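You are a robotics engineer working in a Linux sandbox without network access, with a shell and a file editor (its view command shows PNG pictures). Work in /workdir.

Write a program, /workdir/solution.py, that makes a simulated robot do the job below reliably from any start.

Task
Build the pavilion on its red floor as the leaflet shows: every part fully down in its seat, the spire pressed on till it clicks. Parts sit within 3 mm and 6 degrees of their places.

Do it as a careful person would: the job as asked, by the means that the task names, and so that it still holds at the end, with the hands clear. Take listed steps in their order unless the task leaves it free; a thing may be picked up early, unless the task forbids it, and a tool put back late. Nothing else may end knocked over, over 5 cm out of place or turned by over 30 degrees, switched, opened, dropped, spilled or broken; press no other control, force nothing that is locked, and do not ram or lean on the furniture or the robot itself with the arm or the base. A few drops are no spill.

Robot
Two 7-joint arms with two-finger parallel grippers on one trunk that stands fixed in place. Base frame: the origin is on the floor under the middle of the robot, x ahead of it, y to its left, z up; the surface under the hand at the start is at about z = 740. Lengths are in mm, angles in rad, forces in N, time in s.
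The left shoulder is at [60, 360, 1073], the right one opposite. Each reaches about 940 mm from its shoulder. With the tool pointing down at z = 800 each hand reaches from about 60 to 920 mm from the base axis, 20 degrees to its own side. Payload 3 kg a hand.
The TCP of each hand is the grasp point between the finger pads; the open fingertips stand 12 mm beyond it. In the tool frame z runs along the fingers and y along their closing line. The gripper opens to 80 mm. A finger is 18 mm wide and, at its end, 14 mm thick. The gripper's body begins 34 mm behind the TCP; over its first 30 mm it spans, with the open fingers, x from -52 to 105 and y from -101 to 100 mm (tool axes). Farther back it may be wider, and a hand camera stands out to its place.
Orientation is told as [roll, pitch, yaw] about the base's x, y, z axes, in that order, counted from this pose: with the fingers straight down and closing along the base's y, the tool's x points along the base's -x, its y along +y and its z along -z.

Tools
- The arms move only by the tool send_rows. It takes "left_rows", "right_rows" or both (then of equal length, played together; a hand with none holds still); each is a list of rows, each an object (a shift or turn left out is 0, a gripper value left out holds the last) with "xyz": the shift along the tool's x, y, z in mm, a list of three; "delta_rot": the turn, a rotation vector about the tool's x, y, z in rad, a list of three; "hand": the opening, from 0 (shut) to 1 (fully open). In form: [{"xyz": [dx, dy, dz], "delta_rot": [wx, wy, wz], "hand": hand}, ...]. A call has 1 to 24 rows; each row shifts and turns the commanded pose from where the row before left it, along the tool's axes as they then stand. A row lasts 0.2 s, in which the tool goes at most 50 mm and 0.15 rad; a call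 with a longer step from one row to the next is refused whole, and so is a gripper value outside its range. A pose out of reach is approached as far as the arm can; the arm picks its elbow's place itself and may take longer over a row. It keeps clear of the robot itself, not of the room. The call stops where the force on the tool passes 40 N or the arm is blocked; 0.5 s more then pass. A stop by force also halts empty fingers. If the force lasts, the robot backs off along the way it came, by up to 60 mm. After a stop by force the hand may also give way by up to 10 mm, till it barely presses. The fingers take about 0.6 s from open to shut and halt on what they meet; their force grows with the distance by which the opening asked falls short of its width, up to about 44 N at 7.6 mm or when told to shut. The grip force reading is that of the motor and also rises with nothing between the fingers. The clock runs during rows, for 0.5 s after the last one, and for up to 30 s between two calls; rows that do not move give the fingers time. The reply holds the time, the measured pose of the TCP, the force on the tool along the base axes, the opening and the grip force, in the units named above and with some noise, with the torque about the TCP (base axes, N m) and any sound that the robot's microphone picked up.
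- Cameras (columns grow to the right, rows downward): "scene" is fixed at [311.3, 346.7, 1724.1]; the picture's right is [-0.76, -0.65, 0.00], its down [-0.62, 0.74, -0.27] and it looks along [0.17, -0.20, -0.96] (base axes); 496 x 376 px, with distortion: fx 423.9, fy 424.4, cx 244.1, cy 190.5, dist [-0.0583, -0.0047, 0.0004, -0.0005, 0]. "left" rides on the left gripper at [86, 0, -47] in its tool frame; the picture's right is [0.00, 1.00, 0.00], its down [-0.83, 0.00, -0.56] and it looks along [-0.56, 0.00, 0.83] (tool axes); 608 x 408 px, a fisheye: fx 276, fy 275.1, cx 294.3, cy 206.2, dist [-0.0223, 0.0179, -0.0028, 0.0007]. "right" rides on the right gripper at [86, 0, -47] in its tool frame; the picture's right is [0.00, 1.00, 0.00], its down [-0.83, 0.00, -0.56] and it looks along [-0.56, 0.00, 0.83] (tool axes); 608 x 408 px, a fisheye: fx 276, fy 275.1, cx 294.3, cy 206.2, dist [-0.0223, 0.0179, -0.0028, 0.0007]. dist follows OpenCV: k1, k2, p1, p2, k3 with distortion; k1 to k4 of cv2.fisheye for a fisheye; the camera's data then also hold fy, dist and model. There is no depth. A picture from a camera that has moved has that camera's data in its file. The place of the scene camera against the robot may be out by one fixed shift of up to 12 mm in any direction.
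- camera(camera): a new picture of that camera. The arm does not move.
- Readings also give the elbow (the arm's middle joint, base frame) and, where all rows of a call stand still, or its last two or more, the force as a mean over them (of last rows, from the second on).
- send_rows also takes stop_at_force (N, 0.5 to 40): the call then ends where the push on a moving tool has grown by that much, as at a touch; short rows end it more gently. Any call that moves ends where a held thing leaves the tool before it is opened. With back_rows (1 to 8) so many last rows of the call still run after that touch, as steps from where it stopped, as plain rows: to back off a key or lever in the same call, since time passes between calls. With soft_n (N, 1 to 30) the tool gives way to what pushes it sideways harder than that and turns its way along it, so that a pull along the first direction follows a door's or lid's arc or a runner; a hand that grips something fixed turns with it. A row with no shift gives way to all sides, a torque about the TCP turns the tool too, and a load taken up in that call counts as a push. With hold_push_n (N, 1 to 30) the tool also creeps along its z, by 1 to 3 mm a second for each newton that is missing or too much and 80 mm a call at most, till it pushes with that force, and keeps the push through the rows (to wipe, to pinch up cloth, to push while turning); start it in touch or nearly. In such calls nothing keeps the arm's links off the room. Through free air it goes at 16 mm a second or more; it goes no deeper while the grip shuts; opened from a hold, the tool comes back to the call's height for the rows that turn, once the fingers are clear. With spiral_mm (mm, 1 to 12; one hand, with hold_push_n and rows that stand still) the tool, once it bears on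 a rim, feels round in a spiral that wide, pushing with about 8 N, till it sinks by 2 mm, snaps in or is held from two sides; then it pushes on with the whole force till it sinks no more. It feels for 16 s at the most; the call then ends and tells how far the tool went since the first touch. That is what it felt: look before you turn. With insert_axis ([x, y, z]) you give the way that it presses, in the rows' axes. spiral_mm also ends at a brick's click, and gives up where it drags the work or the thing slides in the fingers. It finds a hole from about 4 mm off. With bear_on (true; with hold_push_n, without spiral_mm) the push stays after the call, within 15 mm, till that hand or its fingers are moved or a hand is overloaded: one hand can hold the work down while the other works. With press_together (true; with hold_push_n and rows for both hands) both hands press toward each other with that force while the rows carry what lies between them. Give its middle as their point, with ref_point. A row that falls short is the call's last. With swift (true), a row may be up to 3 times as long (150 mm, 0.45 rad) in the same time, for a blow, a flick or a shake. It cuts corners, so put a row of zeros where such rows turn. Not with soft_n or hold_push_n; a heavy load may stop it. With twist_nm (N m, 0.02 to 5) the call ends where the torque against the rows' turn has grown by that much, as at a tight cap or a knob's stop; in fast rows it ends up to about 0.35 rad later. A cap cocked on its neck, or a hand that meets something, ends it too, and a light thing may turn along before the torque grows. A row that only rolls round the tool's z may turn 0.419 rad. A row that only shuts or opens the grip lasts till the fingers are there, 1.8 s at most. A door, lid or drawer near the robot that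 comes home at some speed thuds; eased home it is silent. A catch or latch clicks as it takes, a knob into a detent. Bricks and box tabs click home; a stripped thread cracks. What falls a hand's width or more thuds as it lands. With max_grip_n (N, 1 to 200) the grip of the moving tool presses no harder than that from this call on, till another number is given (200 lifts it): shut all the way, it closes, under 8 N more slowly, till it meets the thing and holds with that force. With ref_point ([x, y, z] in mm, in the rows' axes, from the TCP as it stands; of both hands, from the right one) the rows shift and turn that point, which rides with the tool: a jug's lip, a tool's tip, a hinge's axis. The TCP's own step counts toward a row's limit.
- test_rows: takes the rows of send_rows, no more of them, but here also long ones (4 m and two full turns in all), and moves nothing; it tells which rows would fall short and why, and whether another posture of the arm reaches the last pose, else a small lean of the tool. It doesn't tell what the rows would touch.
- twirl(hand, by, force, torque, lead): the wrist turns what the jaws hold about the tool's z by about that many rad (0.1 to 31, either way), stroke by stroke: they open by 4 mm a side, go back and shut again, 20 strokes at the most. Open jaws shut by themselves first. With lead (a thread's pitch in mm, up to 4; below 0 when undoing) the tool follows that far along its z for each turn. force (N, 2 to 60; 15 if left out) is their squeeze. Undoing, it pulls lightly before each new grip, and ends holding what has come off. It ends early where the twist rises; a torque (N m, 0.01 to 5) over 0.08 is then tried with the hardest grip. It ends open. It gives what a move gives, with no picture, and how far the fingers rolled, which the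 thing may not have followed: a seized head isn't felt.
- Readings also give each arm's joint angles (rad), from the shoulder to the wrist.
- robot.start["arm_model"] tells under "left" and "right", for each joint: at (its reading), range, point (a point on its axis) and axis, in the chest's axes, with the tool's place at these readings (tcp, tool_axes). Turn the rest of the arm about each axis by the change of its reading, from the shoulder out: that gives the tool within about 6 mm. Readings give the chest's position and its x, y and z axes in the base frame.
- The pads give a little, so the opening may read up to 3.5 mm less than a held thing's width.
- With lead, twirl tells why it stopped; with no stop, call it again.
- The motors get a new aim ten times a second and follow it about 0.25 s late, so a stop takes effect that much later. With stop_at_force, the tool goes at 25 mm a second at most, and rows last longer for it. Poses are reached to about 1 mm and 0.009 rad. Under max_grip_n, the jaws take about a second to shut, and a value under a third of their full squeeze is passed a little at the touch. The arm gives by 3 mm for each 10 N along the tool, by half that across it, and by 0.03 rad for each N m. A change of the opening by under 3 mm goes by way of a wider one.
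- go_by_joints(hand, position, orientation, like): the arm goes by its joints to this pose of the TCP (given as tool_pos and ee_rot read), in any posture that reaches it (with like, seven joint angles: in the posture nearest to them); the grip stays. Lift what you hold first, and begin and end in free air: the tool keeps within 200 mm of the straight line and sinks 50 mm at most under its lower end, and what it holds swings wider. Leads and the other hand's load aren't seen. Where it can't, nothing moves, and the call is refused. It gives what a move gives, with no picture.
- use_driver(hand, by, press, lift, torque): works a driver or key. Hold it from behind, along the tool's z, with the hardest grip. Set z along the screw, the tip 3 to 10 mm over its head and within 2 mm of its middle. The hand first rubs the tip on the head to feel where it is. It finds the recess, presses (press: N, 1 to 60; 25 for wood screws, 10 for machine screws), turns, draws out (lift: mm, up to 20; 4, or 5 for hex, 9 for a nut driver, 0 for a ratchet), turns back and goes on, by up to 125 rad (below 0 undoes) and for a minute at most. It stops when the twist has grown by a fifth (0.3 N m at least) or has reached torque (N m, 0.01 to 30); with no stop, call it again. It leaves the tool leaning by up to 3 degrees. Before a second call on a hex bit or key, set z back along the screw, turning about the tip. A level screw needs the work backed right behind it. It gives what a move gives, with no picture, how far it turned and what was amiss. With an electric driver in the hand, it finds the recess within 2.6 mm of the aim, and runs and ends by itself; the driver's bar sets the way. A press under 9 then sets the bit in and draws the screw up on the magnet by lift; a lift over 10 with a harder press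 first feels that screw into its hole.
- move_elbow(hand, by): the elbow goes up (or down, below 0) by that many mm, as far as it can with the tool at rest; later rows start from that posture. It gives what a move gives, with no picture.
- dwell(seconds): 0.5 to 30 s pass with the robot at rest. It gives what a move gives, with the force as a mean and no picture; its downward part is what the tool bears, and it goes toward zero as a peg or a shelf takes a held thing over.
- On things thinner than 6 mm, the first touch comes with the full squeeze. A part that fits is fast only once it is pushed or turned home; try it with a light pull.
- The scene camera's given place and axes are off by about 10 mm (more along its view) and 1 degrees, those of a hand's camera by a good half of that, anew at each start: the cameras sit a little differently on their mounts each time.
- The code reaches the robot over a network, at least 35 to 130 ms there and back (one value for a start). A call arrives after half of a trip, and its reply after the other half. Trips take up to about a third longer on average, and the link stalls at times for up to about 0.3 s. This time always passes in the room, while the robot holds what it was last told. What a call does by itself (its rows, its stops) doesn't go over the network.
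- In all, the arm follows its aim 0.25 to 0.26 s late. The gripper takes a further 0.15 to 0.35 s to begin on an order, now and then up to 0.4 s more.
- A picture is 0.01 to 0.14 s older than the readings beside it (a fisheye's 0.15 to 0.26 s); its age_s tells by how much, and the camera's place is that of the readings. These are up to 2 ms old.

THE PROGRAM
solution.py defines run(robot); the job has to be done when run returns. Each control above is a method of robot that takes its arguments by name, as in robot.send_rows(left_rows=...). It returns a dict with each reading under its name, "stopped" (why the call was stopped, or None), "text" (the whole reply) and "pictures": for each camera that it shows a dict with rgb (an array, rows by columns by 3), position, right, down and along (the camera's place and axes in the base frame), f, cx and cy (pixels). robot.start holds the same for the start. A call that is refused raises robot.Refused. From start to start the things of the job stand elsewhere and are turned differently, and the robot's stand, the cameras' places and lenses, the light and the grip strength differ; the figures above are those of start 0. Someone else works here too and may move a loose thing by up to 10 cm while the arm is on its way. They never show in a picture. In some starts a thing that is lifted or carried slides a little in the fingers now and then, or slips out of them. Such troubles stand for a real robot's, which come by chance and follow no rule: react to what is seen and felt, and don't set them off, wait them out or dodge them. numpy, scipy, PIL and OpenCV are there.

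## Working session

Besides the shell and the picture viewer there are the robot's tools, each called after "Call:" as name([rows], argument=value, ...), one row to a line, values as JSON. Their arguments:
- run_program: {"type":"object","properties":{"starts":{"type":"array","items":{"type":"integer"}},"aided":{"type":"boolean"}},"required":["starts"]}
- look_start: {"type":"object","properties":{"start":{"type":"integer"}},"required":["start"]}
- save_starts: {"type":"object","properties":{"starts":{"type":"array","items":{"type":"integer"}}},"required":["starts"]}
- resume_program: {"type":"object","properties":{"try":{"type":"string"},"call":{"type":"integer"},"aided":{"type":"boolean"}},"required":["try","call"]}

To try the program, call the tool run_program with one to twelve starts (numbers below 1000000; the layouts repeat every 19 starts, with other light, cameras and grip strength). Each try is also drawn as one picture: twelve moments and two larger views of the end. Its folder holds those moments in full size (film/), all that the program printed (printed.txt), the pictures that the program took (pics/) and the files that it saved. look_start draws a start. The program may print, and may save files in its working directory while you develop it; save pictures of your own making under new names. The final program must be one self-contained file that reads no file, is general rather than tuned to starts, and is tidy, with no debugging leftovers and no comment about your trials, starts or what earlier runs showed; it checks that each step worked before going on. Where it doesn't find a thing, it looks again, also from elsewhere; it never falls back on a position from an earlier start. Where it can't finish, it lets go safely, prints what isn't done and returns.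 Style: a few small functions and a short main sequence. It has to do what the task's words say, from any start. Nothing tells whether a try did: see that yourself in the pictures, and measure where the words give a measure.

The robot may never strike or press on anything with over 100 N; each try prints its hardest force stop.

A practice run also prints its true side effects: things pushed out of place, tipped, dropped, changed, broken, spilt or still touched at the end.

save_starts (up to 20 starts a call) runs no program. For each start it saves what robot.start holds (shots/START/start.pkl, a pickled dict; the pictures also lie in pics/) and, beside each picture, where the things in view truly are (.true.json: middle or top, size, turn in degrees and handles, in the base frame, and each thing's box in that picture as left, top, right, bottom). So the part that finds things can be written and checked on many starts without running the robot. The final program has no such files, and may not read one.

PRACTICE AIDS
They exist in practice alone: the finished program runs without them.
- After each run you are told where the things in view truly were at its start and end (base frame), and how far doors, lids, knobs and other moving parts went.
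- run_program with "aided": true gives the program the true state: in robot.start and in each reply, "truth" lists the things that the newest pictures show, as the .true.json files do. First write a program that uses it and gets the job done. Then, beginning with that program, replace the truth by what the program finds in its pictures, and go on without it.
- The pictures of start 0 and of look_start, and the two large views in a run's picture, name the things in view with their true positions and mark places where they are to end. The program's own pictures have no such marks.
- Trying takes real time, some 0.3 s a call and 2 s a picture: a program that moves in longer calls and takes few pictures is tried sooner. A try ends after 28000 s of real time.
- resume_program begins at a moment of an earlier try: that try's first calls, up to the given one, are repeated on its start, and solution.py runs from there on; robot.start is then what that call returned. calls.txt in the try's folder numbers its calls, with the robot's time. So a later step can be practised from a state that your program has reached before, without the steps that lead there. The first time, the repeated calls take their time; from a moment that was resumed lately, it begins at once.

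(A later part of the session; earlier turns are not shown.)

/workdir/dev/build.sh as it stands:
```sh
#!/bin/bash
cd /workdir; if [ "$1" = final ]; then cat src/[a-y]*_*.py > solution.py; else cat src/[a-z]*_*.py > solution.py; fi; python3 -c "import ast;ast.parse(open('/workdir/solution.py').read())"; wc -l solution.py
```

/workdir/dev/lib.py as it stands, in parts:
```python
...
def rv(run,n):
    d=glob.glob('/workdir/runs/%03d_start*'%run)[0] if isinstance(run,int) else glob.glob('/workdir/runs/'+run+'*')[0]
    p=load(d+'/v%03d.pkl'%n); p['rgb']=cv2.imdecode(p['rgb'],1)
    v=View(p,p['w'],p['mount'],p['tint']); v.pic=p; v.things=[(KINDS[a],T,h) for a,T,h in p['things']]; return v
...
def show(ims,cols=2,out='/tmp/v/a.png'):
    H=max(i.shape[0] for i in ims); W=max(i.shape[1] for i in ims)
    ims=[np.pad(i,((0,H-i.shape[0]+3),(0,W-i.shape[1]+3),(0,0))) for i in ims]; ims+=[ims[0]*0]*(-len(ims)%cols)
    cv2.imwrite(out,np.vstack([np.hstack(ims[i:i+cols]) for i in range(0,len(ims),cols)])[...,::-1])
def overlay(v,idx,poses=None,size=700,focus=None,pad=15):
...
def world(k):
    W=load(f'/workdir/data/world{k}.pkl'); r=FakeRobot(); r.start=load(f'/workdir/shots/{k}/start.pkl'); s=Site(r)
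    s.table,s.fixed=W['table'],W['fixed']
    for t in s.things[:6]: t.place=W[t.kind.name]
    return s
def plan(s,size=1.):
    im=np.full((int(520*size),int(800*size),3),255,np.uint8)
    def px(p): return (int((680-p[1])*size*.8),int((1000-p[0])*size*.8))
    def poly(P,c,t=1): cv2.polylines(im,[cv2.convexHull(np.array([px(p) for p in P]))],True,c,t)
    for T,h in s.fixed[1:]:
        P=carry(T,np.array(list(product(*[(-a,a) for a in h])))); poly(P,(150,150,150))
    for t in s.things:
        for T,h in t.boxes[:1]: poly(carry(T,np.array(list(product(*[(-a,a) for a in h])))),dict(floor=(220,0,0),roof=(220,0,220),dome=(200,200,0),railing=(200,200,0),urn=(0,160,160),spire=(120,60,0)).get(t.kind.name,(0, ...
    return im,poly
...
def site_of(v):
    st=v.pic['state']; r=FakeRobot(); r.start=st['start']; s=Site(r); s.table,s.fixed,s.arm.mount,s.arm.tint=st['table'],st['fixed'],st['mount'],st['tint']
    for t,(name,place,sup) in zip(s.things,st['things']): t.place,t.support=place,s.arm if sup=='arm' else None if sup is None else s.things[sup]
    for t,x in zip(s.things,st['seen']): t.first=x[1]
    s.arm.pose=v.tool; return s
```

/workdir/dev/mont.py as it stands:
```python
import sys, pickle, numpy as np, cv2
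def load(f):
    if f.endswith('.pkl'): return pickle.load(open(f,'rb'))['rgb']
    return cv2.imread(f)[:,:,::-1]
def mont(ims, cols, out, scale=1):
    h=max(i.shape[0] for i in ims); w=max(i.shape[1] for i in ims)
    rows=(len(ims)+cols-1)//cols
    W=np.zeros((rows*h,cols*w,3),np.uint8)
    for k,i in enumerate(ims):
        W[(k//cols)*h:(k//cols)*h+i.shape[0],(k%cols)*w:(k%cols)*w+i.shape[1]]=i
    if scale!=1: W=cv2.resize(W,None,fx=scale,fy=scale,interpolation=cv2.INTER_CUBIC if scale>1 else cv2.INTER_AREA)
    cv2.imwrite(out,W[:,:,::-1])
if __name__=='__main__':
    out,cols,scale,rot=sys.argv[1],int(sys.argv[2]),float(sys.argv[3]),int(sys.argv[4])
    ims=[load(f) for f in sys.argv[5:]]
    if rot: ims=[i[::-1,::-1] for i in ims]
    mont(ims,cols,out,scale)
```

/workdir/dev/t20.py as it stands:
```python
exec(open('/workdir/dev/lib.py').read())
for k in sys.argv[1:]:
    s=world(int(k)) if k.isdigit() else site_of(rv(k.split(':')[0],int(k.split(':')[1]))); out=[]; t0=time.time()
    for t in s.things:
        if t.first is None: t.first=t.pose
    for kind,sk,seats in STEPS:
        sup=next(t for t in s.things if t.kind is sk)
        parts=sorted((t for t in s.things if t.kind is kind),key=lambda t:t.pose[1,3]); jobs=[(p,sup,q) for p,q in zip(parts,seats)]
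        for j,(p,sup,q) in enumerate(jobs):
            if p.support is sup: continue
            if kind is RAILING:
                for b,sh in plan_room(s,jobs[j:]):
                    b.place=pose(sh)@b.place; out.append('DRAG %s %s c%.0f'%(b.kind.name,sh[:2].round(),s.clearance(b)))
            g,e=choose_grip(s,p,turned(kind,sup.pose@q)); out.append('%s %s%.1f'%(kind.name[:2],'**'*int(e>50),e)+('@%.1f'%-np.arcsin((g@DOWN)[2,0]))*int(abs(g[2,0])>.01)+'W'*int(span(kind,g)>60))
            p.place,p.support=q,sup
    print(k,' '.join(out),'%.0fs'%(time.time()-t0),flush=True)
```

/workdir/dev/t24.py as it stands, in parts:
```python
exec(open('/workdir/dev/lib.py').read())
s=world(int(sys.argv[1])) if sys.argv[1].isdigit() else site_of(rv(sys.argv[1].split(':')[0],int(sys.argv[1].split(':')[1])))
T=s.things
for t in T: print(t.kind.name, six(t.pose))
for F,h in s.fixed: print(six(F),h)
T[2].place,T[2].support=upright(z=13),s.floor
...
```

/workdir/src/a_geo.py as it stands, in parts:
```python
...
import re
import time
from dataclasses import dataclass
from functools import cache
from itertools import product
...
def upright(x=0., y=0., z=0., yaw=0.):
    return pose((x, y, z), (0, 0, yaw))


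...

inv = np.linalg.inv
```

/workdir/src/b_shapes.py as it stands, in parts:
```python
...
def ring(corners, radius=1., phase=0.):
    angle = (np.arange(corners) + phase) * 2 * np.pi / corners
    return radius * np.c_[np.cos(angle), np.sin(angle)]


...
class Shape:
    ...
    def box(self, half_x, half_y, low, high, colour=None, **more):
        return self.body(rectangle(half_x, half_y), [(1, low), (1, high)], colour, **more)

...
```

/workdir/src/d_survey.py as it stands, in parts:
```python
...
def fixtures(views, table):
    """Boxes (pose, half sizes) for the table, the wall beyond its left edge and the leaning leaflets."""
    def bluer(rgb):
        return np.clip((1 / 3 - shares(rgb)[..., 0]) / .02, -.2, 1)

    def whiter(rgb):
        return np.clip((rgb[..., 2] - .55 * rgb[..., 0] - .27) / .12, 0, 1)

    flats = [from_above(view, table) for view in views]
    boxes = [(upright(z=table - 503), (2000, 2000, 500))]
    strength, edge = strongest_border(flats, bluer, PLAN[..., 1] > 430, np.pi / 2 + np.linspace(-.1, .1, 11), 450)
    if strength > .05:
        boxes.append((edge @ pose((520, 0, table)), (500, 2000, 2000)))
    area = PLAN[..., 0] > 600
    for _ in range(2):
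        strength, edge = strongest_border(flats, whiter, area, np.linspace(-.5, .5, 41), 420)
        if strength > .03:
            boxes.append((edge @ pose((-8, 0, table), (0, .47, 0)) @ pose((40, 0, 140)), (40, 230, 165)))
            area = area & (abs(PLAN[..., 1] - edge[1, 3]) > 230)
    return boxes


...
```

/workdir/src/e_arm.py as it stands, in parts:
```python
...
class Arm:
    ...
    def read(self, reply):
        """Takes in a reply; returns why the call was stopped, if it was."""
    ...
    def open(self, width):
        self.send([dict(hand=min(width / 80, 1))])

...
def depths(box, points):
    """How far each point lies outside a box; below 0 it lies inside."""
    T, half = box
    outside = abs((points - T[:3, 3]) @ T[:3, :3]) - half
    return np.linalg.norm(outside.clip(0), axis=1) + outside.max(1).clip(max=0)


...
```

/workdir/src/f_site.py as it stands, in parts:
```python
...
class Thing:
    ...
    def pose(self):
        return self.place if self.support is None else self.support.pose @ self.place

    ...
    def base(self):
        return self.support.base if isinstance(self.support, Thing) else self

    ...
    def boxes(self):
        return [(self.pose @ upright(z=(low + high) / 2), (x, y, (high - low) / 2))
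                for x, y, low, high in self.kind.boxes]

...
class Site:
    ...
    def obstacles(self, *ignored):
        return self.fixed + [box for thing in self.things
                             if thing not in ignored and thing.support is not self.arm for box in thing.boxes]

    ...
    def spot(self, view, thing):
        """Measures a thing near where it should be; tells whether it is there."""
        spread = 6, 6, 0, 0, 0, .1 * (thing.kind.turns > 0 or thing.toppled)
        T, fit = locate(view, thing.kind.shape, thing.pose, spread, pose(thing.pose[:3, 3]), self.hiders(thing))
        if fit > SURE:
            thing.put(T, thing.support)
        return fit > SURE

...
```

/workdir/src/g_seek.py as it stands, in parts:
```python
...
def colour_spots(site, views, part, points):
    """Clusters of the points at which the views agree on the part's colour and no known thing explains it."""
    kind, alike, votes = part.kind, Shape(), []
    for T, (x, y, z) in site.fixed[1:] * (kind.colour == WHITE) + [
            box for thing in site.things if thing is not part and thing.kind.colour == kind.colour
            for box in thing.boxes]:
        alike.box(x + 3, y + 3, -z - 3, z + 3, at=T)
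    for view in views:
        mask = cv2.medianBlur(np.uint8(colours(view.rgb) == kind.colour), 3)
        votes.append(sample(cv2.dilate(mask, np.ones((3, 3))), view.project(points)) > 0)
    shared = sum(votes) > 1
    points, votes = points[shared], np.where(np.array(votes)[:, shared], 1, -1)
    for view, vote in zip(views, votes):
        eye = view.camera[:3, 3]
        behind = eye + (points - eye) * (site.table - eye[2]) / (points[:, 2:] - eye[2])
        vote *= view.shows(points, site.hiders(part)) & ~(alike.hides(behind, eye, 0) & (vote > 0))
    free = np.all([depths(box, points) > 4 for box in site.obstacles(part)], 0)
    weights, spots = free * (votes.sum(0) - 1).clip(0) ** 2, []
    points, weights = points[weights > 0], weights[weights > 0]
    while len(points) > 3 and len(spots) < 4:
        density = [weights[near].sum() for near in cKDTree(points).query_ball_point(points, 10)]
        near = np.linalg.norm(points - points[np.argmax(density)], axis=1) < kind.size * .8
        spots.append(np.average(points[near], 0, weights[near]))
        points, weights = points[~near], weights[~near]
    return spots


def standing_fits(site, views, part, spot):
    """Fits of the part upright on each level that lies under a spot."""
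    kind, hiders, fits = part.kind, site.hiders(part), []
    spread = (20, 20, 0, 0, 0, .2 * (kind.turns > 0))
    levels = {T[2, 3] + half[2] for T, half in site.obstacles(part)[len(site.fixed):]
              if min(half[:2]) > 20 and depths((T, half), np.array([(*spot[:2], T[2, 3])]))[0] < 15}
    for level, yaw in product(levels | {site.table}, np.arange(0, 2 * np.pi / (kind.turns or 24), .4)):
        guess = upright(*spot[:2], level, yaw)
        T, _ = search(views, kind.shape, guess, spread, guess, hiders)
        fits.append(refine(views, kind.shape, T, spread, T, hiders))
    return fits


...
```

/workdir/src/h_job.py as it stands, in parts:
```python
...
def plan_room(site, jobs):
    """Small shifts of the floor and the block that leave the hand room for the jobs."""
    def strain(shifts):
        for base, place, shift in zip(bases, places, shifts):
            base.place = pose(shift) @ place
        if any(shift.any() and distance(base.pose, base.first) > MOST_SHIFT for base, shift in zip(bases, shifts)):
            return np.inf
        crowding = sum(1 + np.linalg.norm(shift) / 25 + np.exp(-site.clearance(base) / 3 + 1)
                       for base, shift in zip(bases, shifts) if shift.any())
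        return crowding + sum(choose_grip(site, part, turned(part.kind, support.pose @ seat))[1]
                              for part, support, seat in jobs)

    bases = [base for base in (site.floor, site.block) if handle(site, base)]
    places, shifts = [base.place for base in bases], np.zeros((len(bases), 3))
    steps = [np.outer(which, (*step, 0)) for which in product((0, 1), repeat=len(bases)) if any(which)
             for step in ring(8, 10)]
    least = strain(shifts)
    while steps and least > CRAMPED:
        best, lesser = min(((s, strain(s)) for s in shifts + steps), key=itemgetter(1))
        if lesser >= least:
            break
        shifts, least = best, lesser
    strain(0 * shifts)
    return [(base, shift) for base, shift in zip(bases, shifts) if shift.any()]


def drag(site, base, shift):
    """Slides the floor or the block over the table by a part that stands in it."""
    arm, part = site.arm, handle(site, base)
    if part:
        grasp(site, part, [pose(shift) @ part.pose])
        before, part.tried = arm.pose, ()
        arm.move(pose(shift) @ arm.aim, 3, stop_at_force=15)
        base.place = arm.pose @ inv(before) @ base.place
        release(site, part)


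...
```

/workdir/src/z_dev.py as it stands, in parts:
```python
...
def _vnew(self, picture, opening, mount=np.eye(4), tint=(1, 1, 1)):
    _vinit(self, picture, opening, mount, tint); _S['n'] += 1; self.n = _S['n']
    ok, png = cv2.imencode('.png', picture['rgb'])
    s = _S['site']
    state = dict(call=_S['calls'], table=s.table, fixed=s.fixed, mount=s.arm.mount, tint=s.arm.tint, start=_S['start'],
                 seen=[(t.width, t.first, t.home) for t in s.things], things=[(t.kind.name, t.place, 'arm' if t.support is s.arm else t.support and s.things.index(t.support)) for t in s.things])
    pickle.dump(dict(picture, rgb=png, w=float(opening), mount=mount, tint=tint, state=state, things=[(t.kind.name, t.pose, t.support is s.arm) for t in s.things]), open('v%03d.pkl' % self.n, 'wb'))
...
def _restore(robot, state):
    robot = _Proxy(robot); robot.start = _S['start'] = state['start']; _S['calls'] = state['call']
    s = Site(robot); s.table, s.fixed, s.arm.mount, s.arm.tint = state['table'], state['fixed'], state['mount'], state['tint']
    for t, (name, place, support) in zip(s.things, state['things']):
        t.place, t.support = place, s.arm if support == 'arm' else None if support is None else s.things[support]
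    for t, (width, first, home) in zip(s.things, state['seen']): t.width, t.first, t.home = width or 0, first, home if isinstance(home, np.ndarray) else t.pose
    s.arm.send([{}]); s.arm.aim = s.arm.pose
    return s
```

```bash
cd /workdir && python3 - <<'EOF'
import re
def sub(f,a,b,n=1):
    s=open(f).read(); assert s.count(a)>=1,(f,a); open(f,'w').write(s.replace(a,b))
sub('src/a_geo.py','import time\n','import time\nfrom collections import namedtuple\n')
sub('src/a_geo.py','''inv = np.linalg.inv
''','''inv = np.linalg.inv
Box = namedtuple("Box", "pose half round", defaults=[False])  # a round one is a cylinder
''')
sub('src/e_arm.py','''    T, half = box
    outside = abs((points - T[:3, 3]) @ T[:3, :3]) - half
''','''    local = abs((points - box.pose[:3, 3]) @ box.pose[:3, :3])
    if box.round:
        local[:, 0], local[:, 1] = np.hypot(local[:, 0], local[:, 1]), 0
    outside = local - box.half
''')
sub('src/d_survey.py','"""Boxes (pose, half sizes) for','"""Boxes for')
sub('src/d_survey.py','[(upright(z=table - 503), (2000, 2000, 500))]','[Box(upright(z=table - 503), (2000, 2000, 500))]')
sub('src/d_survey.py','boxes.append((edge','boxes.append(Box(edge')
sub('src/f_site.py','return [(self.pose @ upright(z=(low + high) / 2), (x, y, (high - low) / 2))','return [Box(self.pose @ upright(z=(low + high) / 2), (x, y, (high - low) / 2), not self.kind.turns)')
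sub('src/g_seek.py','for T, (x, y, z) in site.fixed','for T, (x, y, z), _ in site.fixed')
sub('src/g_seek.py','''    levels = {T[2, 3] + half[2] for T, half in site.obstacles(part)[len(site.fixed):]
              if min(half[:2]) > 20 and depths((T, half), np.array([(*spot[:2], T[2, 3])]))[0] < 15}''',
'''    levels = {box.pose[2, 3] + box.half[2] for box in site.obstacles(part)[len(site.fixed):]
              if min(box.half[:2]) > 20 and depths(box, np.array([(*spot[:2], box.pose[2, 3])]))[0] < 15}''')
sub('src/h_job.py','''    steps = [np.outer(which, (*step, 0)) for which in product((0, 1), repeat=len(bases)) if any(which)
             for step in ring(8, 10)]''','''    steps = [np.outer(which, (*step, 0)) for which in product((0, 1), repeat=len(bases)) if any(which)
             for length in (10, 28) for step in ring(8, length)]''')
sub('src/h_job.py','''        base.place = arm.pose @ inv(before) @ base.place
''','''        base.place = pose((*(arm.pose - before)[:2, 3], 0)) @ base.place
''')
sub('dev/lib.py',"s.table,s.fixed=W['table'],W['fixed']","s.table,s.fixed=W['table'],[Box(*b) for b in W['fixed']]")
sub('dev/lib.py',"st['table'],st['fixed'],","st['table'],[Box(*b) for b in st['fixed']],")
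sub('dev/lib.py',"for T,h in s.fixed[1:]:","for T,h,_ in s.fixed[1:]:")
sub('dev/lib.py',"for T,h in t.boxes[:1]:","for T,h,_ in t.boxes[:1]:")
sub('dev/t24.py',"for F,h in s.fixed","for F,h,_ in s.fixed")
sub('src/z_dev.py',"fixed=s.fixed,","fixed=[tuple(b) for b in s.fixed],")
sub('src/z_dev.py',"state['table'], state['fixed'],","state['table'], [Box(*b) for b in state['fixed']],")
EOF
(python3 dev/t20.py 13 021_start32:30 0 1 2 3 4 5 6 7 & python3 dev/t20.py 8 9 10 11 12 14 15 16 17 18; wait)
```

```text
8 ur 0.0 DRAG block [ -0. -10.] c48 ra 0.9 ra 1.6 pi 0.1 pi 0.1 pi 0.0 pi 0.2 ro 0.1 do 0.6@0.6 sp 2.9@-0.4 23s
9 ur 0.1 DRAG block [ -0. -18.] c43 ra 0.9 ra 1.3 pi 0.1 pi 0.1 pi 0.0 pi 0.0 ro 0.1 do 0.6@0.6 sp 1.0 29s
13 ur 0.0 DRAG floor [ -7. -11.] c38 DRAG block [ 10. -28.] c10 ra 1.0 ra 1.2 pi 0.1 pi 0.1 pi 0.0 pi 0.1 ro 0.1 do 0.6@0.6 sp 1.0 54s
10 ur 0.0 ra 0.9 ra 1.6 pi 0.1 pi 0.2 pi 0.1 pi 0.4 ro 0.1 do 0.6@0.6 sp 1.7@0.2 5s
021_start32:30 ra 1.1 ra 1.4 pi 0.1 pi 0.1 pi 0.0 pi 0.1 ro 0.1 do 0.6@0.6 sp 1.0 5s
11 ur 0.0 ra 1.0 ra 2.1@0.2 pi 0.1 pi 0.1 pi 0.0 pi 0.0 ro 0.1 do 0.6@0.6 sp 1.0 6s
0 ur 0.0 DRAG block [ -0. -10.] c34 ra 0.9 ra 1.5 pi 0.1 pi 0.1 pi 0.1 pi 0.1 ro 0.1 do 0.6@0.6 sp 1.0 27s
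1 ur 0.0 ra 0.9 ra 1.1 pi 0.1 pi 0.1 pi 0.0 pi 0.0 ro 0.7@0.2 do 0.7@0.6 sp 1.0 8s
2 ur 0.0 ra 0.9 ra 2.8@0.2 pi 0.1 pi 0.1 pi 0.0 pi 0.0 ro 0.1 do 0.6@0.6 sp 1.0 6s
3 ur 0.0 ra 0.9 ra 1.0 pi 0.1 pi 0.1 pi 0.0 pi 0.1 ro 0.1 do 1.5@0.6 sp 1.1 5s
12 ur 0.0 DRAG floor [ -7. -21.] c35 ra 1.2 ra 1.4 pi 0.1 pi 0.1 pi 0.0 pi 0.0 ro 0.1 do 0.6@0.6 sp 1.0 51s
4 ur 0.0 ra 1.8 ra 1.4 pi 0.1 pi 0.1 pi 0.1 pi 0.1 ro 0.7@0.2 do 0.6@0.6 sp 1.0 9s
14 ur 0.0 DRAG floor [-10.   0.] c27 ra 1.5 ra 1.0 pi 0.1 pi 0.1 pi 0.0 pi 0.1 ro 0.1 do 0.6@0.6 sp 1.0 25s
15 ur 0.0 DRAG block [ -0. -28.] c26 ra 0.9 ra 1.1 pi 0.1 pi 0.1 pi 0.0 pi 0.1 ro 0.1 do 0.6@0.6 sp 1.0 31s
5 ur 0.0 DRAG block [ -0. -20.] c68 ra 0.9 ra 1.4 pi 0.1 pi 0.1 pi 0.0 pi 0.0 ro 0.7@-0.2 do 0.6@0.6 sp 1.0 56s
16 ur 0.0 ra 0.9 ra 1.6 pi 0.1 pi 0.1 pi 0.1 pi 0.2 ro 0.1 do 0.6@0.6 sp 1.0 7s
17 ur 0.0 ra 0.9 ra 1.0 pi 0.1 pi 0.1 pi 0.0 pi 0.1 ro 1.3@0.4 do 0.6@0.6 sp 1.0 8s
18 ur 0.0 ra 0.9 ra 1.7 pi 0.1 pi 0.1 pi 0.0 pi 0.0 ro 0.1 do 0.6@0.6 sp 1.2 6s
6 ur 0.0 DRAG block [-0. 20.] c52 ra 1.3 ra 1.2 pi 0.1 pi 0.1 pi 0.0 pi 0.0 ro 0.1 do 0.6@0.6 sp 1.0 60s
7 ur 0.0 ra 0.9 ra 1.0 pi 0.1 pi 0.1 pi 0.0 pi 0.0 ro 0.1 do 0.6@0.6 sp 1.2 5s
```

```bash
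cd /workdir && dev/build.sh
```

```text
1431 solution.py
```

Call:
run_program(starts=[51,46,25,55])

```text
start 51: the program ran to its end; ended at 638 s after 358 calls; force stops 0; side effects: none; picture: runs/024_start51/film.png
truly, at the start (base frame, mm): pavilion floor middle [556.0, 235.0, 754.0], turned -72.0 degrees; foam pillar middle [570.0, 464.0, 811.0], turned -91.0 degrees; foam pillar middle [568.0, 392.0, 811.0], turned -91.0 degrees; foam pillar middle [680.0, 462.0, 811.0], turned -91.0 degrees; foam pillar middle [678.0, 390.0, 811.0], turned -91.0 degrees; foam railing middle [485.0, 466.0, 776.0], turned -91.0 degrees; foam railing middle [483.0, 394.0, 776.0], turned -91.0 degrees; flower urn middle [346.0, 51.0, 776.0], turned 168.0 degrees; pavilion roof middle [483.0, -61.0, 763.0], turned -82.0 degrees; onion dome middle [391.0, 162.0, 770.0], turned -32.0 degrees; spire middle [617.0, -34.0, 758.0], turned 156.0 degrees; drying block middle [569.0, 428.0, 751.0], turned -91.0 degrees; foam ladybird middle [457.0, -285.0, 749.0], turned -90.0 degrees; leaf pair middle [372.0, -300.0, 746.0], turned -96.0 degrees; large petal ring middle [602.0, -290.0, 745.0], turned -82.0 degrees
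truly, at the end (base frame, mm): pavilion floor middle [548.0, 224.0, 754.0], turned -72.0 degrees; foam pillar middle [582.0, 289.0, 816.0], turned 109.0 degrees; foam pillar middle [514.0, 158.0, 816.0], turned -75.0 degrees; foam pillar middle [614.0, 189.0, 816.0], turned 16.0 degrees; foam pillar middle [483.0, 257.0, 816.0], turned -74.0 degrees; foam railing middle [532.0, 273.0, 781.0], turned 107.0 degrees; foam railing middle [564.0, 174.0, 781.0], turned -73.0 degrees; flower urn middle [548.0, 223.0, 789.0], turned 170.0 degrees; pavilion roof middle [549.0, 223.0, 891.0], turned -72.0 degrees; onion dome middle [549.0, 224.0, 932.0], turned -74.0 degrees; spire middle [549.0, 224.0, 970.0], turned 160.0 degrees; drying block middle [574.0, 409.0, 751.0], turned -87.0 degrees; leaflet middle [875.0, 235.0, 873.0], turned -91.0 degrees; clock stalk middle [455.0, -500.0, 787.0], turned -90.0 degrees; seed disc middle [457.0, -375.0, 746.0], turned -90.0 degrees; leaf pair middle [372.0, -300.0, 746.0], turned -96.0 degrees
The pavilion is built.
END 637.1 358

start 46: the program ran to its end; ended at 621 s after 352 calls; force stops 0; side effects: none; picture: runs/024_start46/film.png
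truly, at the start (base frame, mm): pavilion floor middle [548.0, 227.0, 754.0], turned -93.0 degrees; foam pillar middle [520.0, 514.0, 811.0], turned -82.0 degrees; foam pillar middle [530.0, 443.0, 811.0], turned -82.0 degrees; foam pillar middle [629.0, 530.0, 811.0], turned -82.0 degrees; foam pillar middle [639.0, 458.0, 811.0], turned -82.0 degrees; foam railing middle [436.0, 502.0, 776.0], turned -82.0 degrees; foam railing middle [446.0, 430.0, 776.0], turned -82.0 degrees; flower urn middle [408.0, 326.0, 776.0], turned 114.0 degrees; pavilion roof middle [724.0, -8.0, 763.0], turned 171.0 degrees; onion dome middle [458.0, 17.0, 770.0], turned 115.0 degrees; spire middle [623.0, 114.0, 758.0], turned 58.0 degrees; drying block middle [525.0, 478.0, 751.0], turned -82.0 degrees; leaflet middle [925.0, 188.0, 873.0], turned -89.0 degrees; large petal ring middle [652.0, -240.0, 745.0], turned -82.0 degrees; foam ladybird middle [507.0, -235.0, 749.0], turned -90.0 degrees
truly, at the end (base frame, mm): pavilion floor middle [549.0, 229.0, 754.0], turned -94.0 degrees; foam pillar middle [597.0, 173.0, 816.0], turned -6.0 degrees; foam pillar middle [501.0, 285.0, 816.0], turned -93.0 degrees; foam pillar middle [605.0, 277.0, 816.0], turned 85.0 degrees; foam pillar middle [494.0, 181.0, 816.0], turned -93.0 degrees; foam railing middle [553.0, 280.0, 781.0], turned -94.0 degrees; foam railing middle [545.0, 176.0, 781.0], turned -94.0 degrees; flower urn middle [549.0, 229.0, 789.0], turned 110.0 degrees; pavilion roof middle [550.0, 228.0, 891.0], turned 176.0 degrees; onion dome middle [551.0, 228.0, 932.0], turned 156.0 degrees; spire middle [551.0, 228.0, 970.0], turned 71.0 degrees; drying block middle [524.0, 466.0, 751.0], turned -78.0 degrees; clock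 stalk middle [505.0, -450.0, 787.0], turned -90.0 degrees; leaflet middle [925.0, 188.0, 873.0], turned -89.0 degrees; seed disc middle [507.0, -325.0, 746.0], turned -90.0 degrees; leaf pair middle [422.0, -250.0, 746.0], turned -96.0 degrees
The pavilion is built.
END 620.3 352

start 25: the program ran to its end; ended at 908 s after 451 calls; force stops 0; side effects: none; picture: runs/024_start25/film.png
truly, at the start (base frame, mm): pavilion floor middle [630.0, 171.0, 754.0], turned -92.0 degrees; foam pillar middle [655.0, 397.0, 811.0], turned -102.0 degrees; foam pillar middle [640.0, 327.0, 811.0], turned -102.0 degrees; foam pillar middle [762.0, 375.0, 811.0], turned -102.0 degrees; foam pillar middle [748.0, 304.0, 811.0], turned -102.0 degrees; foam railing middle [571.0, 415.0, 776.0], turned -102.0 degrees; foam railing middle [557.0, 344.0, 776.0], turned -102.0 degrees; flower urn middle [445.0, 313.0, 776.0], turned -11.0 degrees; pavilion roof middle [746.0, -24.0, 763.0], turned -103.0 degrees; onion dome middle [472.0, 93.0, 770.0], turned 135.0 degrees; spire middle [586.0, -3.0, 758.0], turned 83.0 degrees; drying block middle [647.0, 362.0, 751.0], turned -102.0 degrees; leaf pair middle [472.0, -300.0, 746.0], turned -96.0 degrees; foam ladybird middle [557.0, -285.0, 749.0], turned -90.0 degrees
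truly, at the end (base frame, mm): pavilion floor middle [630.0, 171.0, 754.0], turned -92.0 degrees; foam pillar middle [684.0, 221.0, 816.0], turned -93.0 degrees; foam pillar middle [576.0, 121.0, 816.0], turned -91.0 degrees; foam pillar middle [681.0, 117.0, 816.0], turned -92.0 degrees; foam pillar middle [580.0, 225.0, 816.0], turned 88.0 degrees; foam railing middle [632.0, 223.0, 781.0], turned -92.0 degrees; foam railing middle [629.0, 120.0, 781.0], turned 88.0 degrees; flower urn middle [630.0, 172.0, 789.0], turned -13.0 degrees; pavilion roof middle [630.0, 170.0, 891.0], turned -92.0 degrees; onion dome middle [629.0, 170.0, 932.0], turned 163.0 degrees; spire middle [608.0, 22.0, 746.0], turned 161.0 degrees; drying block middle [648.0, 375.0, 751.0], turned -105.0 degrees; leaflet middle [961.0, 152.0, 873.0], turned -94.0 degrees; leaf pair middle [472.0, -300.0, 746.0], turned -96.0 degrees; clock stalk middle [555.0, -500.0, 787.0], turned -90.0 degrees; seed disc middle [557.0, -375.0, 746.0], turned -90.0 degrees
Trouble: the roof slipped out of the fingers
Trouble: the arm was stopped on its way
Trouble: the hand has no room for the spire
Trouble: the hand has no room for the spire
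Trouble: the hand has no room for the spire
Trouble: the hand has no room for the spire
Trouble: the hand has no room for the spire
Not done: the spire and what follows it are not in place
END 908.3 451

start 55: the program ran to its end; ended at 506 s after 310 calls; force stops 0; side effects: none; picture: runs/024_start55/film.png
truly, at the start (base frame, mm): pavilion floor middle [672.0, 248.0, 754.0], turned -158.0 degrees; foam pillar middle [679.0, 487.0, 811.0], turned -82.0 degrees; foam pillar middle [690.0, 415.0, 811.0], turned -82.0 degrees; foam pillar middle [788.0, 503.0, 811.0], turned -82.0 degrees; foam pillar middle [799.0, 432.0, 811.0], turned -82.0 degrees; foam railing middle [595.0, 474.0, 776.0], turned -82.0 degrees; foam railing middle [606.0, 403.0, 776.0], turned -82.0 degrees; flower urn middle [524.0, 18.0, 776.0], turned 176.0 degrees; pavilion roof middle [798.0, -38.0, 763.0], turned -164.0 degrees; onion dome middle [501.0, 228.0, 770.0], turned -157.0 degrees; spire middle [673.0, -26.0, 758.0], turned 117.0 degrees; leaf pair middle [522.0, -250.0, 746.0], turned -96.0 degrees; foam ladybird middle [607.0, -235.0, 749.0], turned -90.0 degrees; drying block middle [685.0, 451.0, 751.0], turned -82.0 degrees; seed disc middle [607.0, -325.0, 746.0], turned -90.0 degrees; large petal ring middle [752.0, -240.0, 745.0], turned -82.0 degrees
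truly, at the end (base frame, mm): pavilion floor middle [672.0, 249.0, 754.0], turned -158.0 degrees; foam pillar middle [644.0, 182.0, 816.0], turned -68.0 degrees; foam pillar middle [701.0, 317.0, 816.0], turned -68.0 degrees; foam pillar middle [740.0, 221.0, 816.0], turned -68.0 degrees; foam pillar middle [604.0, 278.0, 816.0], turned -68.0 degrees; foam railing middle [720.0, 268.0, 781.0], turned -158.0 degrees; foam railing middle [624.0, 230.0, 781.0], turned -158.0 degrees; flower urn middle [672.0, 249.0, 789.0], turned -176.0 degrees; pavilion roof middle [673.0, 249.0, 891.0], turned -158.0 degrees; onion dome middle [672.0, 249.0, 932.0], turned 165.0 degrees; spire middle [672.0, 249.0, 970.0], turned 124.0 degrees; drying block middle [685.0, 451.0, 751.0], turned -82.0 degrees; leaflet middle [1005.0, 273.0, 873.0], turned -90.0 degrees
The pavilion is built.
END 505.9 310
```

```bash
cd /workdir && grep -n "TROUBLE\|SEEK\|spots\|_fits\|GRIP\|SLID\|REPLY.*thud\|ROOM\|SET DOWN" runs/024_start25/log.txt | cut -c1-210; awk '/GRIP roof/{f=1} f' runs/024_start25/log.txt | sed -n '1,22p' | cut -c1-200
```

```text
16:  38 GRIP urn 0.0 at [444.8 313.6 738.6] tilt 0 h [ 0.  0. 47.] yaw,pitch [15.  0.  0.]
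38: 100 ROOM [('block', array([-0.2, 19.8,  0. ]))]
39: 100 GRIP railing 0.2 at [556.4 343.8 747.1] tilt 0 h [ 0.  0. 46.] yaw,pitch [-11.8   0.    0. ]
57: 164 ROOM []
58: 164 GRIP railing 0.9 at [556.9 363.4 747.1] tilt 0 h [ 0.  0. 46.] yaw,pitch [-14.8  -0.   -0. ]
82: 208 ROOM []
83: 208 GRIP railing 2.0 at [576.  432.2 747.1] tilt 0 h [ 0. -0. 46.] yaw,pitch [-15.2   0.   -0. ]
109: 248 GRIP pillar 0.1 at [745.4 311.8 747.1] tilt 0 h [ 0. -0. 97.] yaw,pitch [-150.2   -0.     0. ]
134: 298 GRIP pillar 0.1 at [639.2 340.5 747.1] tilt 0 h [ 0.  0. 97.] yaw,pitch [29.8 -0.   0. ]
141: 319   v57 held pillar SLID [1.  0.  3.9] [-0.1  0.1 -0.3]
166: 347 GRIP pillar 0.0 at [764.2 381.2 747.1] tilt 0 h [ 0.  0. 97.] yaw,pitch [164.8   0.   -0. ]
190: 394 GRIP pillar 0.0 at [658.  410.  747.1] tilt 0 h [ 0.  0. 97.] yaw,pitch [-60.2  -0.    0. ]
214: 438 GRIP roof 0.1 at [745.5 -24.1 738.6] tilt 0 h [ 0. -0. 29.] yaw,pitch [-13.   0.   0.]
224: 461 TROUBLE the roof slipped out of the fingers
233: 483   spots [[702.0, 3.0, 775.0], [728.0, -74.0, 759.0], [631.0, 24.0, 856.0], [823.0, 35.0, 779.0]]
237: 514    standing_fits [91, 92, 93] ('0.98', '[746.9 -25.6 738.6|0.0 0.0 -12.0]')
238: 514    toppled_fits [91, 92, 93]
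239: 514 SEEK roof [746.9 -25.6 738.6] tilt 0
240: 514 GRIP roof 0.1 at [746.9 -25.6 738.6] tilt 0 h [ 0.  0. 29.] yaw,pitch [78. -0.  0.]
264: 569 GRIP dome 0.6 at [472.   92.9 738.6] tilt 0 h [-0.9 -1.6 22.7] yaw,pitch [-120.    34.4    0. ]
289: 613 GRIP spire 1.0 at [586.   -2.8 738.6] tilt 0 h [ 0.  0. 15.] yaw,pitch [75. -0.  0.]
298: 639   v116 held spire SLID [ 0.4 -0.   3.7] [-0.   0.7  0. ]
301: 642 TROUBLE the arm was stopped on its way
308: 664   spots [[603.0, 17.0, 750.0], [538.0, 172.0, 903.0], [575.0, 143.0, 827.0], [550.0, 151.0, 884.0]]
315: 682    standing_fits [121, 122, 123] ('0.36', '[604.1 18.4 738.6|0.0 0.0 0.0]')
316: 682    toppled_fits [121, 122, 123] ('0.77', '[599.5 6.7 749.6|-105.2 -63.1 -76.7]')
317: 682 SEEK spire [599.5   6.7 749.6] tilt 108
318: 682 GRIP spire 151.1 at [599.5   6.7 749.6] tilt 108 h [6.7 0.  8.9] yaw,pitch [-118.1   -4.7    0. ]
319: 682 TROUBLE the hand has no room for the spire
326: 716   spots [[602.0, 18.0, 750.0], [539.0, 172.0, 902.0], [543.0, 135.0, 894.0], [576.0, 145.0, 824.0]]
333: 734    standing_fits [128, 129, 130] ('0.43', '[602.1 13.7 738.6|0.0 0.0 0.0]')
334: 734    toppled_fits [128, 129, 130] ('0.76', '[599.4 6.9 750.0|-105.1 -63.4 -76.5]')
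335: 734 SEEK spire [599.4   6.9 749.8] tilt 108
336: 734 GRIP spire 154.5 at [599.4   6.9 749.8] tilt 108 h [6.4 0.  8.9] yaw,pitch [-121.4   -5.1  -14.3]
337: 734 TROUBLE the hand has no room for the spire
344: 766   spots [[603.0, 17.0, 750.0], [537.0, 167.0, 906.0], [547.0, 141.0, 887.0], [548.0, 185.0, 888.0]]
351: 783    standing_fits [135, 136, 137] ('0.48', '[602.4 12.9 738.6|0.0 0.0 0.0]')
352: 783    toppled_fits [135, 136, 137] ('0.78', '[599.4 6.8 750.2|-105.1 -63.6 -76.3]')
353: 783 SEEK spire [599.4   6.9 749.9] tilt 108
354: 783 GRIP spire 153.5 at [599.4   6.9 749.9] tilt 108 h [6.4 0.  8.9] yaw,pitch [-121.4   -5.1  -14.3]
355: 783 TROUBLE the hand has no room for the spire
362: 815   spots [[602.0, 18.0, 750.0], [540.0, 173.0, 900.0], [540.0, 136.0, 898.0], [576.0, 144.0, 824.0]]
369: 833    standing_fits [142, 143, 144] ('0.45', '[602.6 12.8 738.6|0.0 0.0 0.0]')
370: 833    toppled_fits [142, 143, 144] ('0.77', '[599.4 6.7 749.7|-104.9 -63.5 -76.5]')
371: 833 SEEK spire [599.4   6.8 749.6] tilt 108
372: 833 GRIP spire 153.8 at [599.4   6.8 749.6] tilt 108 h [6.7 0.  8.9] yaw,pitch [-118.    -4.7    0.1]
373: 833 TROUBLE the hand has no room for the spire
380: 866   spots [[603.0, 19.0, 750.0], [540.0, 173.0, 899.0], [542.0, 140.0, 895.0], [529.0, 151.0, 919.0]]
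387: 885    standing_fits [149, 150, 151] ('0.44', '[602.5 13.2 738.6|0.0 0.0 0.0]')
388: 885    toppled_fits [149, 150, 151] ('0.77', '[599.6 6.8 749.5|-104.9 -63.6 -76.4]')
389: 885 SEEK spire [599.5   6.8 749.5] tilt 108
390: 885 GRIP spire 151.5 at [599.5   6.8 749.5] tilt 108 h [6.7 0.  8.9] yaw,pitch [-118.    -4.7    0.1]
391: 885 TROUBLE the hand has no room for the spire
392: 885 TROUBLE the spire and what follows it are not in place
 438 GRIP roof 0.1 at [745.5 -24.1 738.6] tilt 0 h [ 0. -0. 29.] yaw,pitch [-13.   0.   0.]
 442   swing [684.3 220.  976.6] err 0.2
 445   swing [745.5 -24.1 976.6] err 0.6
 446   swing [745.5 -24.1 846.6] err 0.8
 446   v82 spot roof 0.98 d [ 0.2 -0.5  0.   0.   0.  -0.1] [745.6 -24.7 738.6]
 449   v83 spot roof 0.96 d [0.1 0.4 0.  0.  0.  0. ] [745.8 -24.3 738.6]
 452   v84 spot roof 0.92 d [-0.1 -0.   0.   0.   0.   0. ] [745.7 -24.3 738.6]
 457   closed 51.8 [-0.6  0.2  0.5]
 457   v85 spot roof 0.86 d [ 0.  -0.   0.   0.   0.   0.2] [745.7 -24.4 738.6]
 461   REPLY the held thing left the tool; the  [] F [-0.4 -0.8  0.3] w 32.7
 461 TROUBLE the roof slipped out of the fingers
 474   swing [ 480.  300. 1080.] err 0.3
 477   swing [ 480.  100. 1080.] err 1.1
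 480   swing [ 480. -100. 1080.] err 1.0
 483   swing [ 560.  330. 1050.] err 2.6
 483 find floor True [630.1 171.5 738.6|0.0 0.0 88.3]
 483 find block True [647.8 374.8 738.6|-0.0 -0.0 -104.7]
 483 find dome True [472.0 92.9 738.6|0.0 0.0 -0.0]
 483 find spire True [586.0 -2.8 738.6|0.0 0.0 0.0]
 483   spots [[702.0, 3.0, 775.0], [728.0, -74.0, 759.0], [631.0, 24.0, 856.0], [823.0, 35.0, 779.0]]
 506   swing [691.3 -25.4 921.4] err 1.1
 511   swing [746.2  29.6 921.4] err 0.8
```

View /workdir/runs/024_start25/film.png

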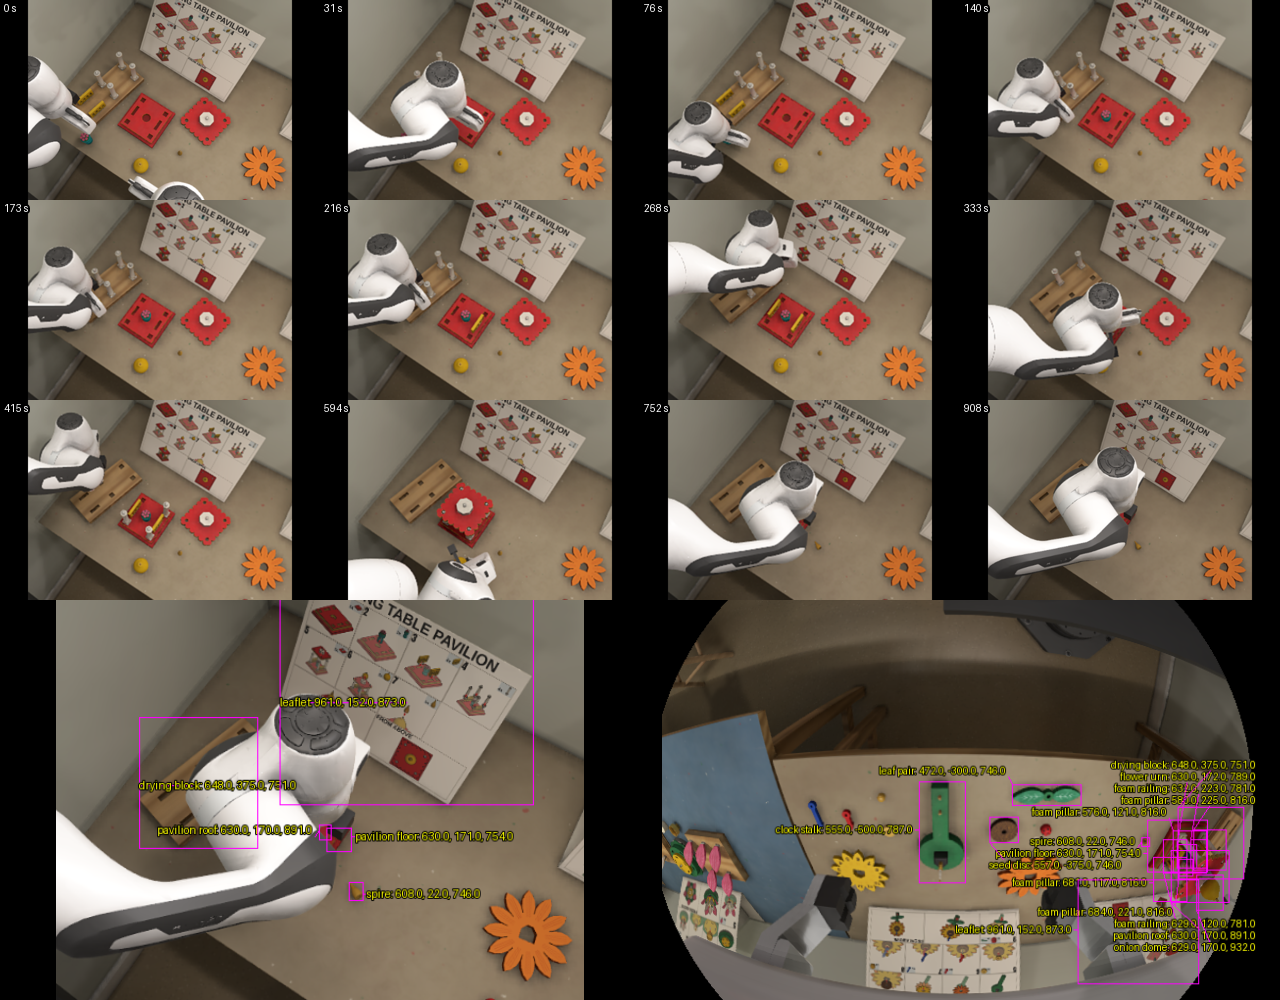

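```bash
cd /workdir && sed -n '289,302p' runs/024_start25/log.txt | cut -c1-200; echo; awk '/GRIP spire/{f=1} f' runs/021_start25/log.txt | head -18 | cut -c1-200; echo; for r in 51 46 55; do grep "TROUBLE\|SLID\|ROOM .(" runs/024_start$r/log.txt | cut -c1-150; awk '/GRIP spire/{f=1} f' runs/024_start$r/log.txt | grep "GRIP\|closed\|REPLY\|PROBE\|misfit" | cut -c1-150; done
```

```text
 613 GRIP spire 1.0 at [586.   -2.8 738.6] tilt 0 h [ 0.  0. 15.] yaw,pitch [75. -0.  0.]
 620   swing [ 629.9  169.3 1056.6] err 0.6
 624   swing [ 586.    -2.8 1056.6] err 0.7
 626   swing [586.   -2.8 836.6] err 0.6
 626   v112 spot spire 1.00 d [ 0.2 -0.5  0.   0.   0.  -0. ] [586.2  -3.3 738.6]
 628   v113 spot spire 0.98 d [ 0.3  0.6  0.   0.   0.  -0. ] [586.6  -2.8 738.6]
 632   v114 spot spire 0.97 d [-0.3 -0.   0.   0.   0.  -0. ] [586.2  -2.8 738.6]
 636   closed 16.3 [ 0.1 -0.6  0.6]
 636   v115 spot spire 1.00 d [-0.5  0.6  0.   0.   0.  -0. ] [585.8  -2.2 738.6]
 639   v116 held spire SLID [ 0.4 -0.   3.7] [-0.   0.7  0. ]
 642   REPLY the held thing left the tool; the  [] F [-0.2 -0.5  0. ] w 0.0
 642   swing [585.5  -1.1 945.2] err 129.9
 642 TROUBLE the arm was stopped on its way
 655   swing [ 480.  300. 1080.] err 0.6

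 527 GRIP spire at [586.   -2.7 738.8] h 15 yaw,pitch [75. -0.]
 534   swing [ 628.5  153.8 1056.8] err 0.4
 540   swing [ 586.    -2.7 1056.8] err 0.7
 542   swing [586.   -2.7 836.8] err 0.2
 542   v112 spot spire 0.88 d [ 0.5 -0.4  0.   0.   0.   0. ] [586.5  -3.1 738.8]
 544   v113 spot spire 0.91 d [0.  0.1 0.  0.  0.  0. ] [586.6  -3.  738.8]
 548   v114 spot spire 0.91 d [ 0.2 -0.1  0.   0.   0.   0. ] [586.7  -3.1 738.8]
 552   closed 16.3 [ 0.1  0.5 -0.3]
 552   v115 spot spire 0.85 d [-0.2  0.9  0.   0.   0.   0. ] [586.5  -2.2 738.8]
 552   v115 held spire 1.00 [ 1.  -0.3 -0.7] [0.7 0.3 0.2]
 555   v116 held spire 0.95 [ 1.5 -0.  -1.1] [-0.3  1.   0. ]
 557   swing [586.5  -3.2 944.1] err 0.4
 559   REPLY stopped (left hand): the held thing left the tool; the commanded pose  ['heard: thud'] F [ 0.2 -0.8  0.4] w 0.3
 559   swing [ 628.   154.4 1027.2] err 0.5
 559 TROUBLE the spire slipped out of the fingers
 565   swing [ 480.  300. 1080.] err 0.2
 568   swing [ 480.  100. 1080.] err 1.3
 571   swing [ 480. -100. 1080.] err 1.1

 102 ROOM [('floor', array([ -7.1, -10.9,   0. ])), ('block', array([ 10., -28.,   0.]))]
 234   v35 held railing SLID [ 0.9 -0.3 -1.1] [0.2 0.4 0.1]
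 285   v46 held railing SLID [ 1.3 -0.3 -1.1] [0.1 0.2 0.3]
 325   v54 held pillar SLID [ 1.7 -0.3 -0.6] [0.2 0.2 0.3]
 372   v63 held pillar SLID [ 1.6 -0.6 -0.5] [0.3 0.4 0.3]
 415   v72 held pillar SLID [ 1.8 -0.9 -0.5] [0.5 0.3 0.3]
 474   v81 held pillar SLID [ 1.4 -0.3 -0.5] [ 0.1  0.3 -0.2]
 594 GRIP spire 1.0 at [616.5 -33.7 738.7] tilt 0 h [-0.  0. 15.] yaw,pitch [150.  -0.   0.]
 614   closed 16.3 [-0.4 -0.2 -0.8]
 621   misfit 0.17 35.3 0.004 [-0.  -0.2]
 624   misfit 1.12 10.8 0.004 [-1.1  0.2]
 626   misfit 0.40 0.8 0.004 [-0.1  0.4]
 629   PROBE F [-0.1 -0.2  0. ] [ 1.4  0.1 -0.2]
 632   REPLY the force on the tool changed by a ['heard: snap'] F [0.  0.7 1.4] w 16.3
 632   misfit 1.57 -1.2 0.004 [ 1.6 -0.1]
 634   REPLY the force on the tool changed by a [] F [0.2 0.8 1.2] w 16.3
 101 ROOM [('block', array([ -0., -18.,   0.]))]
 204   v31 held railing SLID [ 0.3  0.  -0.9] [-0.   0.1 -0. ]
 244   v40 held railing SLID [ 0.8  0.1 -1.5] [ 0.   0.1 -0. ]
 289   v50 held pillar SLID [ 1.6 -0.1 -0.4] [ 0.1  0.5 -0.2]
 330   v59 held pillar SLID [ 1.4  0.1 -0.5] [-0.   0.2 -0.4]
 373   v68 held pillar SLID [ 1.3 -0.7 -0.4] [0.4 0.3 0.3]
 448   v80 held pillar SLID [ 1.5 -0.2 -0.6] [ 0.2  0.2 -0. ]
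 566 GRIP spire 2.8 at [622.6 114.2 739.1] tilt 0 h [ 0.  -0.  17.6] yaw,pitch [135.  -22.9   0. ]
 593   closed 15.8 [ 0.6 -0.4  0.3]
 601   misfit 0.97 34.3 0.006 [ 0.8 -0.3]
 605   misfit 0.80 11.3 0.006 [-0.2 -0.8]
 607   misfit 0.22 0.8 0.006 [0.2 0.1]
 610   PROBE F [-0.7 -0.2  3.8] [-0.8 -0.  -1.2]
 610   misfit 0.67 -0.2 0.006 [-0.6 -0.3]
 613   PROBE F [ 0.   0.2 -0.1] [-1.  -0.1 -0.6]
 615   REPLY the force on the tool changed by a ['heard: snap'] F [ 0.  -0.2  0.8] w 15.7
 615   misfit 0.10 -0.8 0.003 [0.  0.1]
 618   REPLY the force on the tool changed by a [] F [-0.1 -0.6  0.2] w 15.7
 460 GRIP spire 1.0 at [673.  -26.  739.8] tilt 0 h [ 0.  0. 15.] yaw,pitch [-30.   0.  -0.]
 484   closed 16.1 [ 0.3  0.3 -0.7]
 490   misfit 0.64 35.2 0.003 [0.6 0.3]
 494   misfit 0.71 11.1 0.003 [0.7 0.1]
 496   misfit 0.43 1.3 0.003 [0.4 0.2]
 498   PROBE F [-0.3  0.4 -0.1] [ 0.5  0.4 -0.3]
 501   REPLY the force on the tool changed by a ['heard: snap'] F [-0.3  0.   0.6] w 16.1
 501   misfit 0.60 -1.1 0.003 [-0.5 -0.3]
 503   REPLY the force on the tool changed by a [] F [-0.8 -0.2  1.2] w 16.1
```

```bash
cd /workdir && cat > /tmp/s.py <<'EOF'
exec(open('/workdir/dev/lib.py').read())
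ims=[]
for n in (115,116):
    v=rv('024_start25',n); ims.append(overlay(v,[5],size=520,pad=45))
for n in (121,122):
    v=rv('024_start25',n); ims.append(overlay(v,[5],{5:pose((599.5,6.7,749.6),np.radians((-105.2,-63.1,-76.7)))},size=520,pad=45))
show(ims)
EOF
python3 /tmp/s.py
```

```text
(no output)
```

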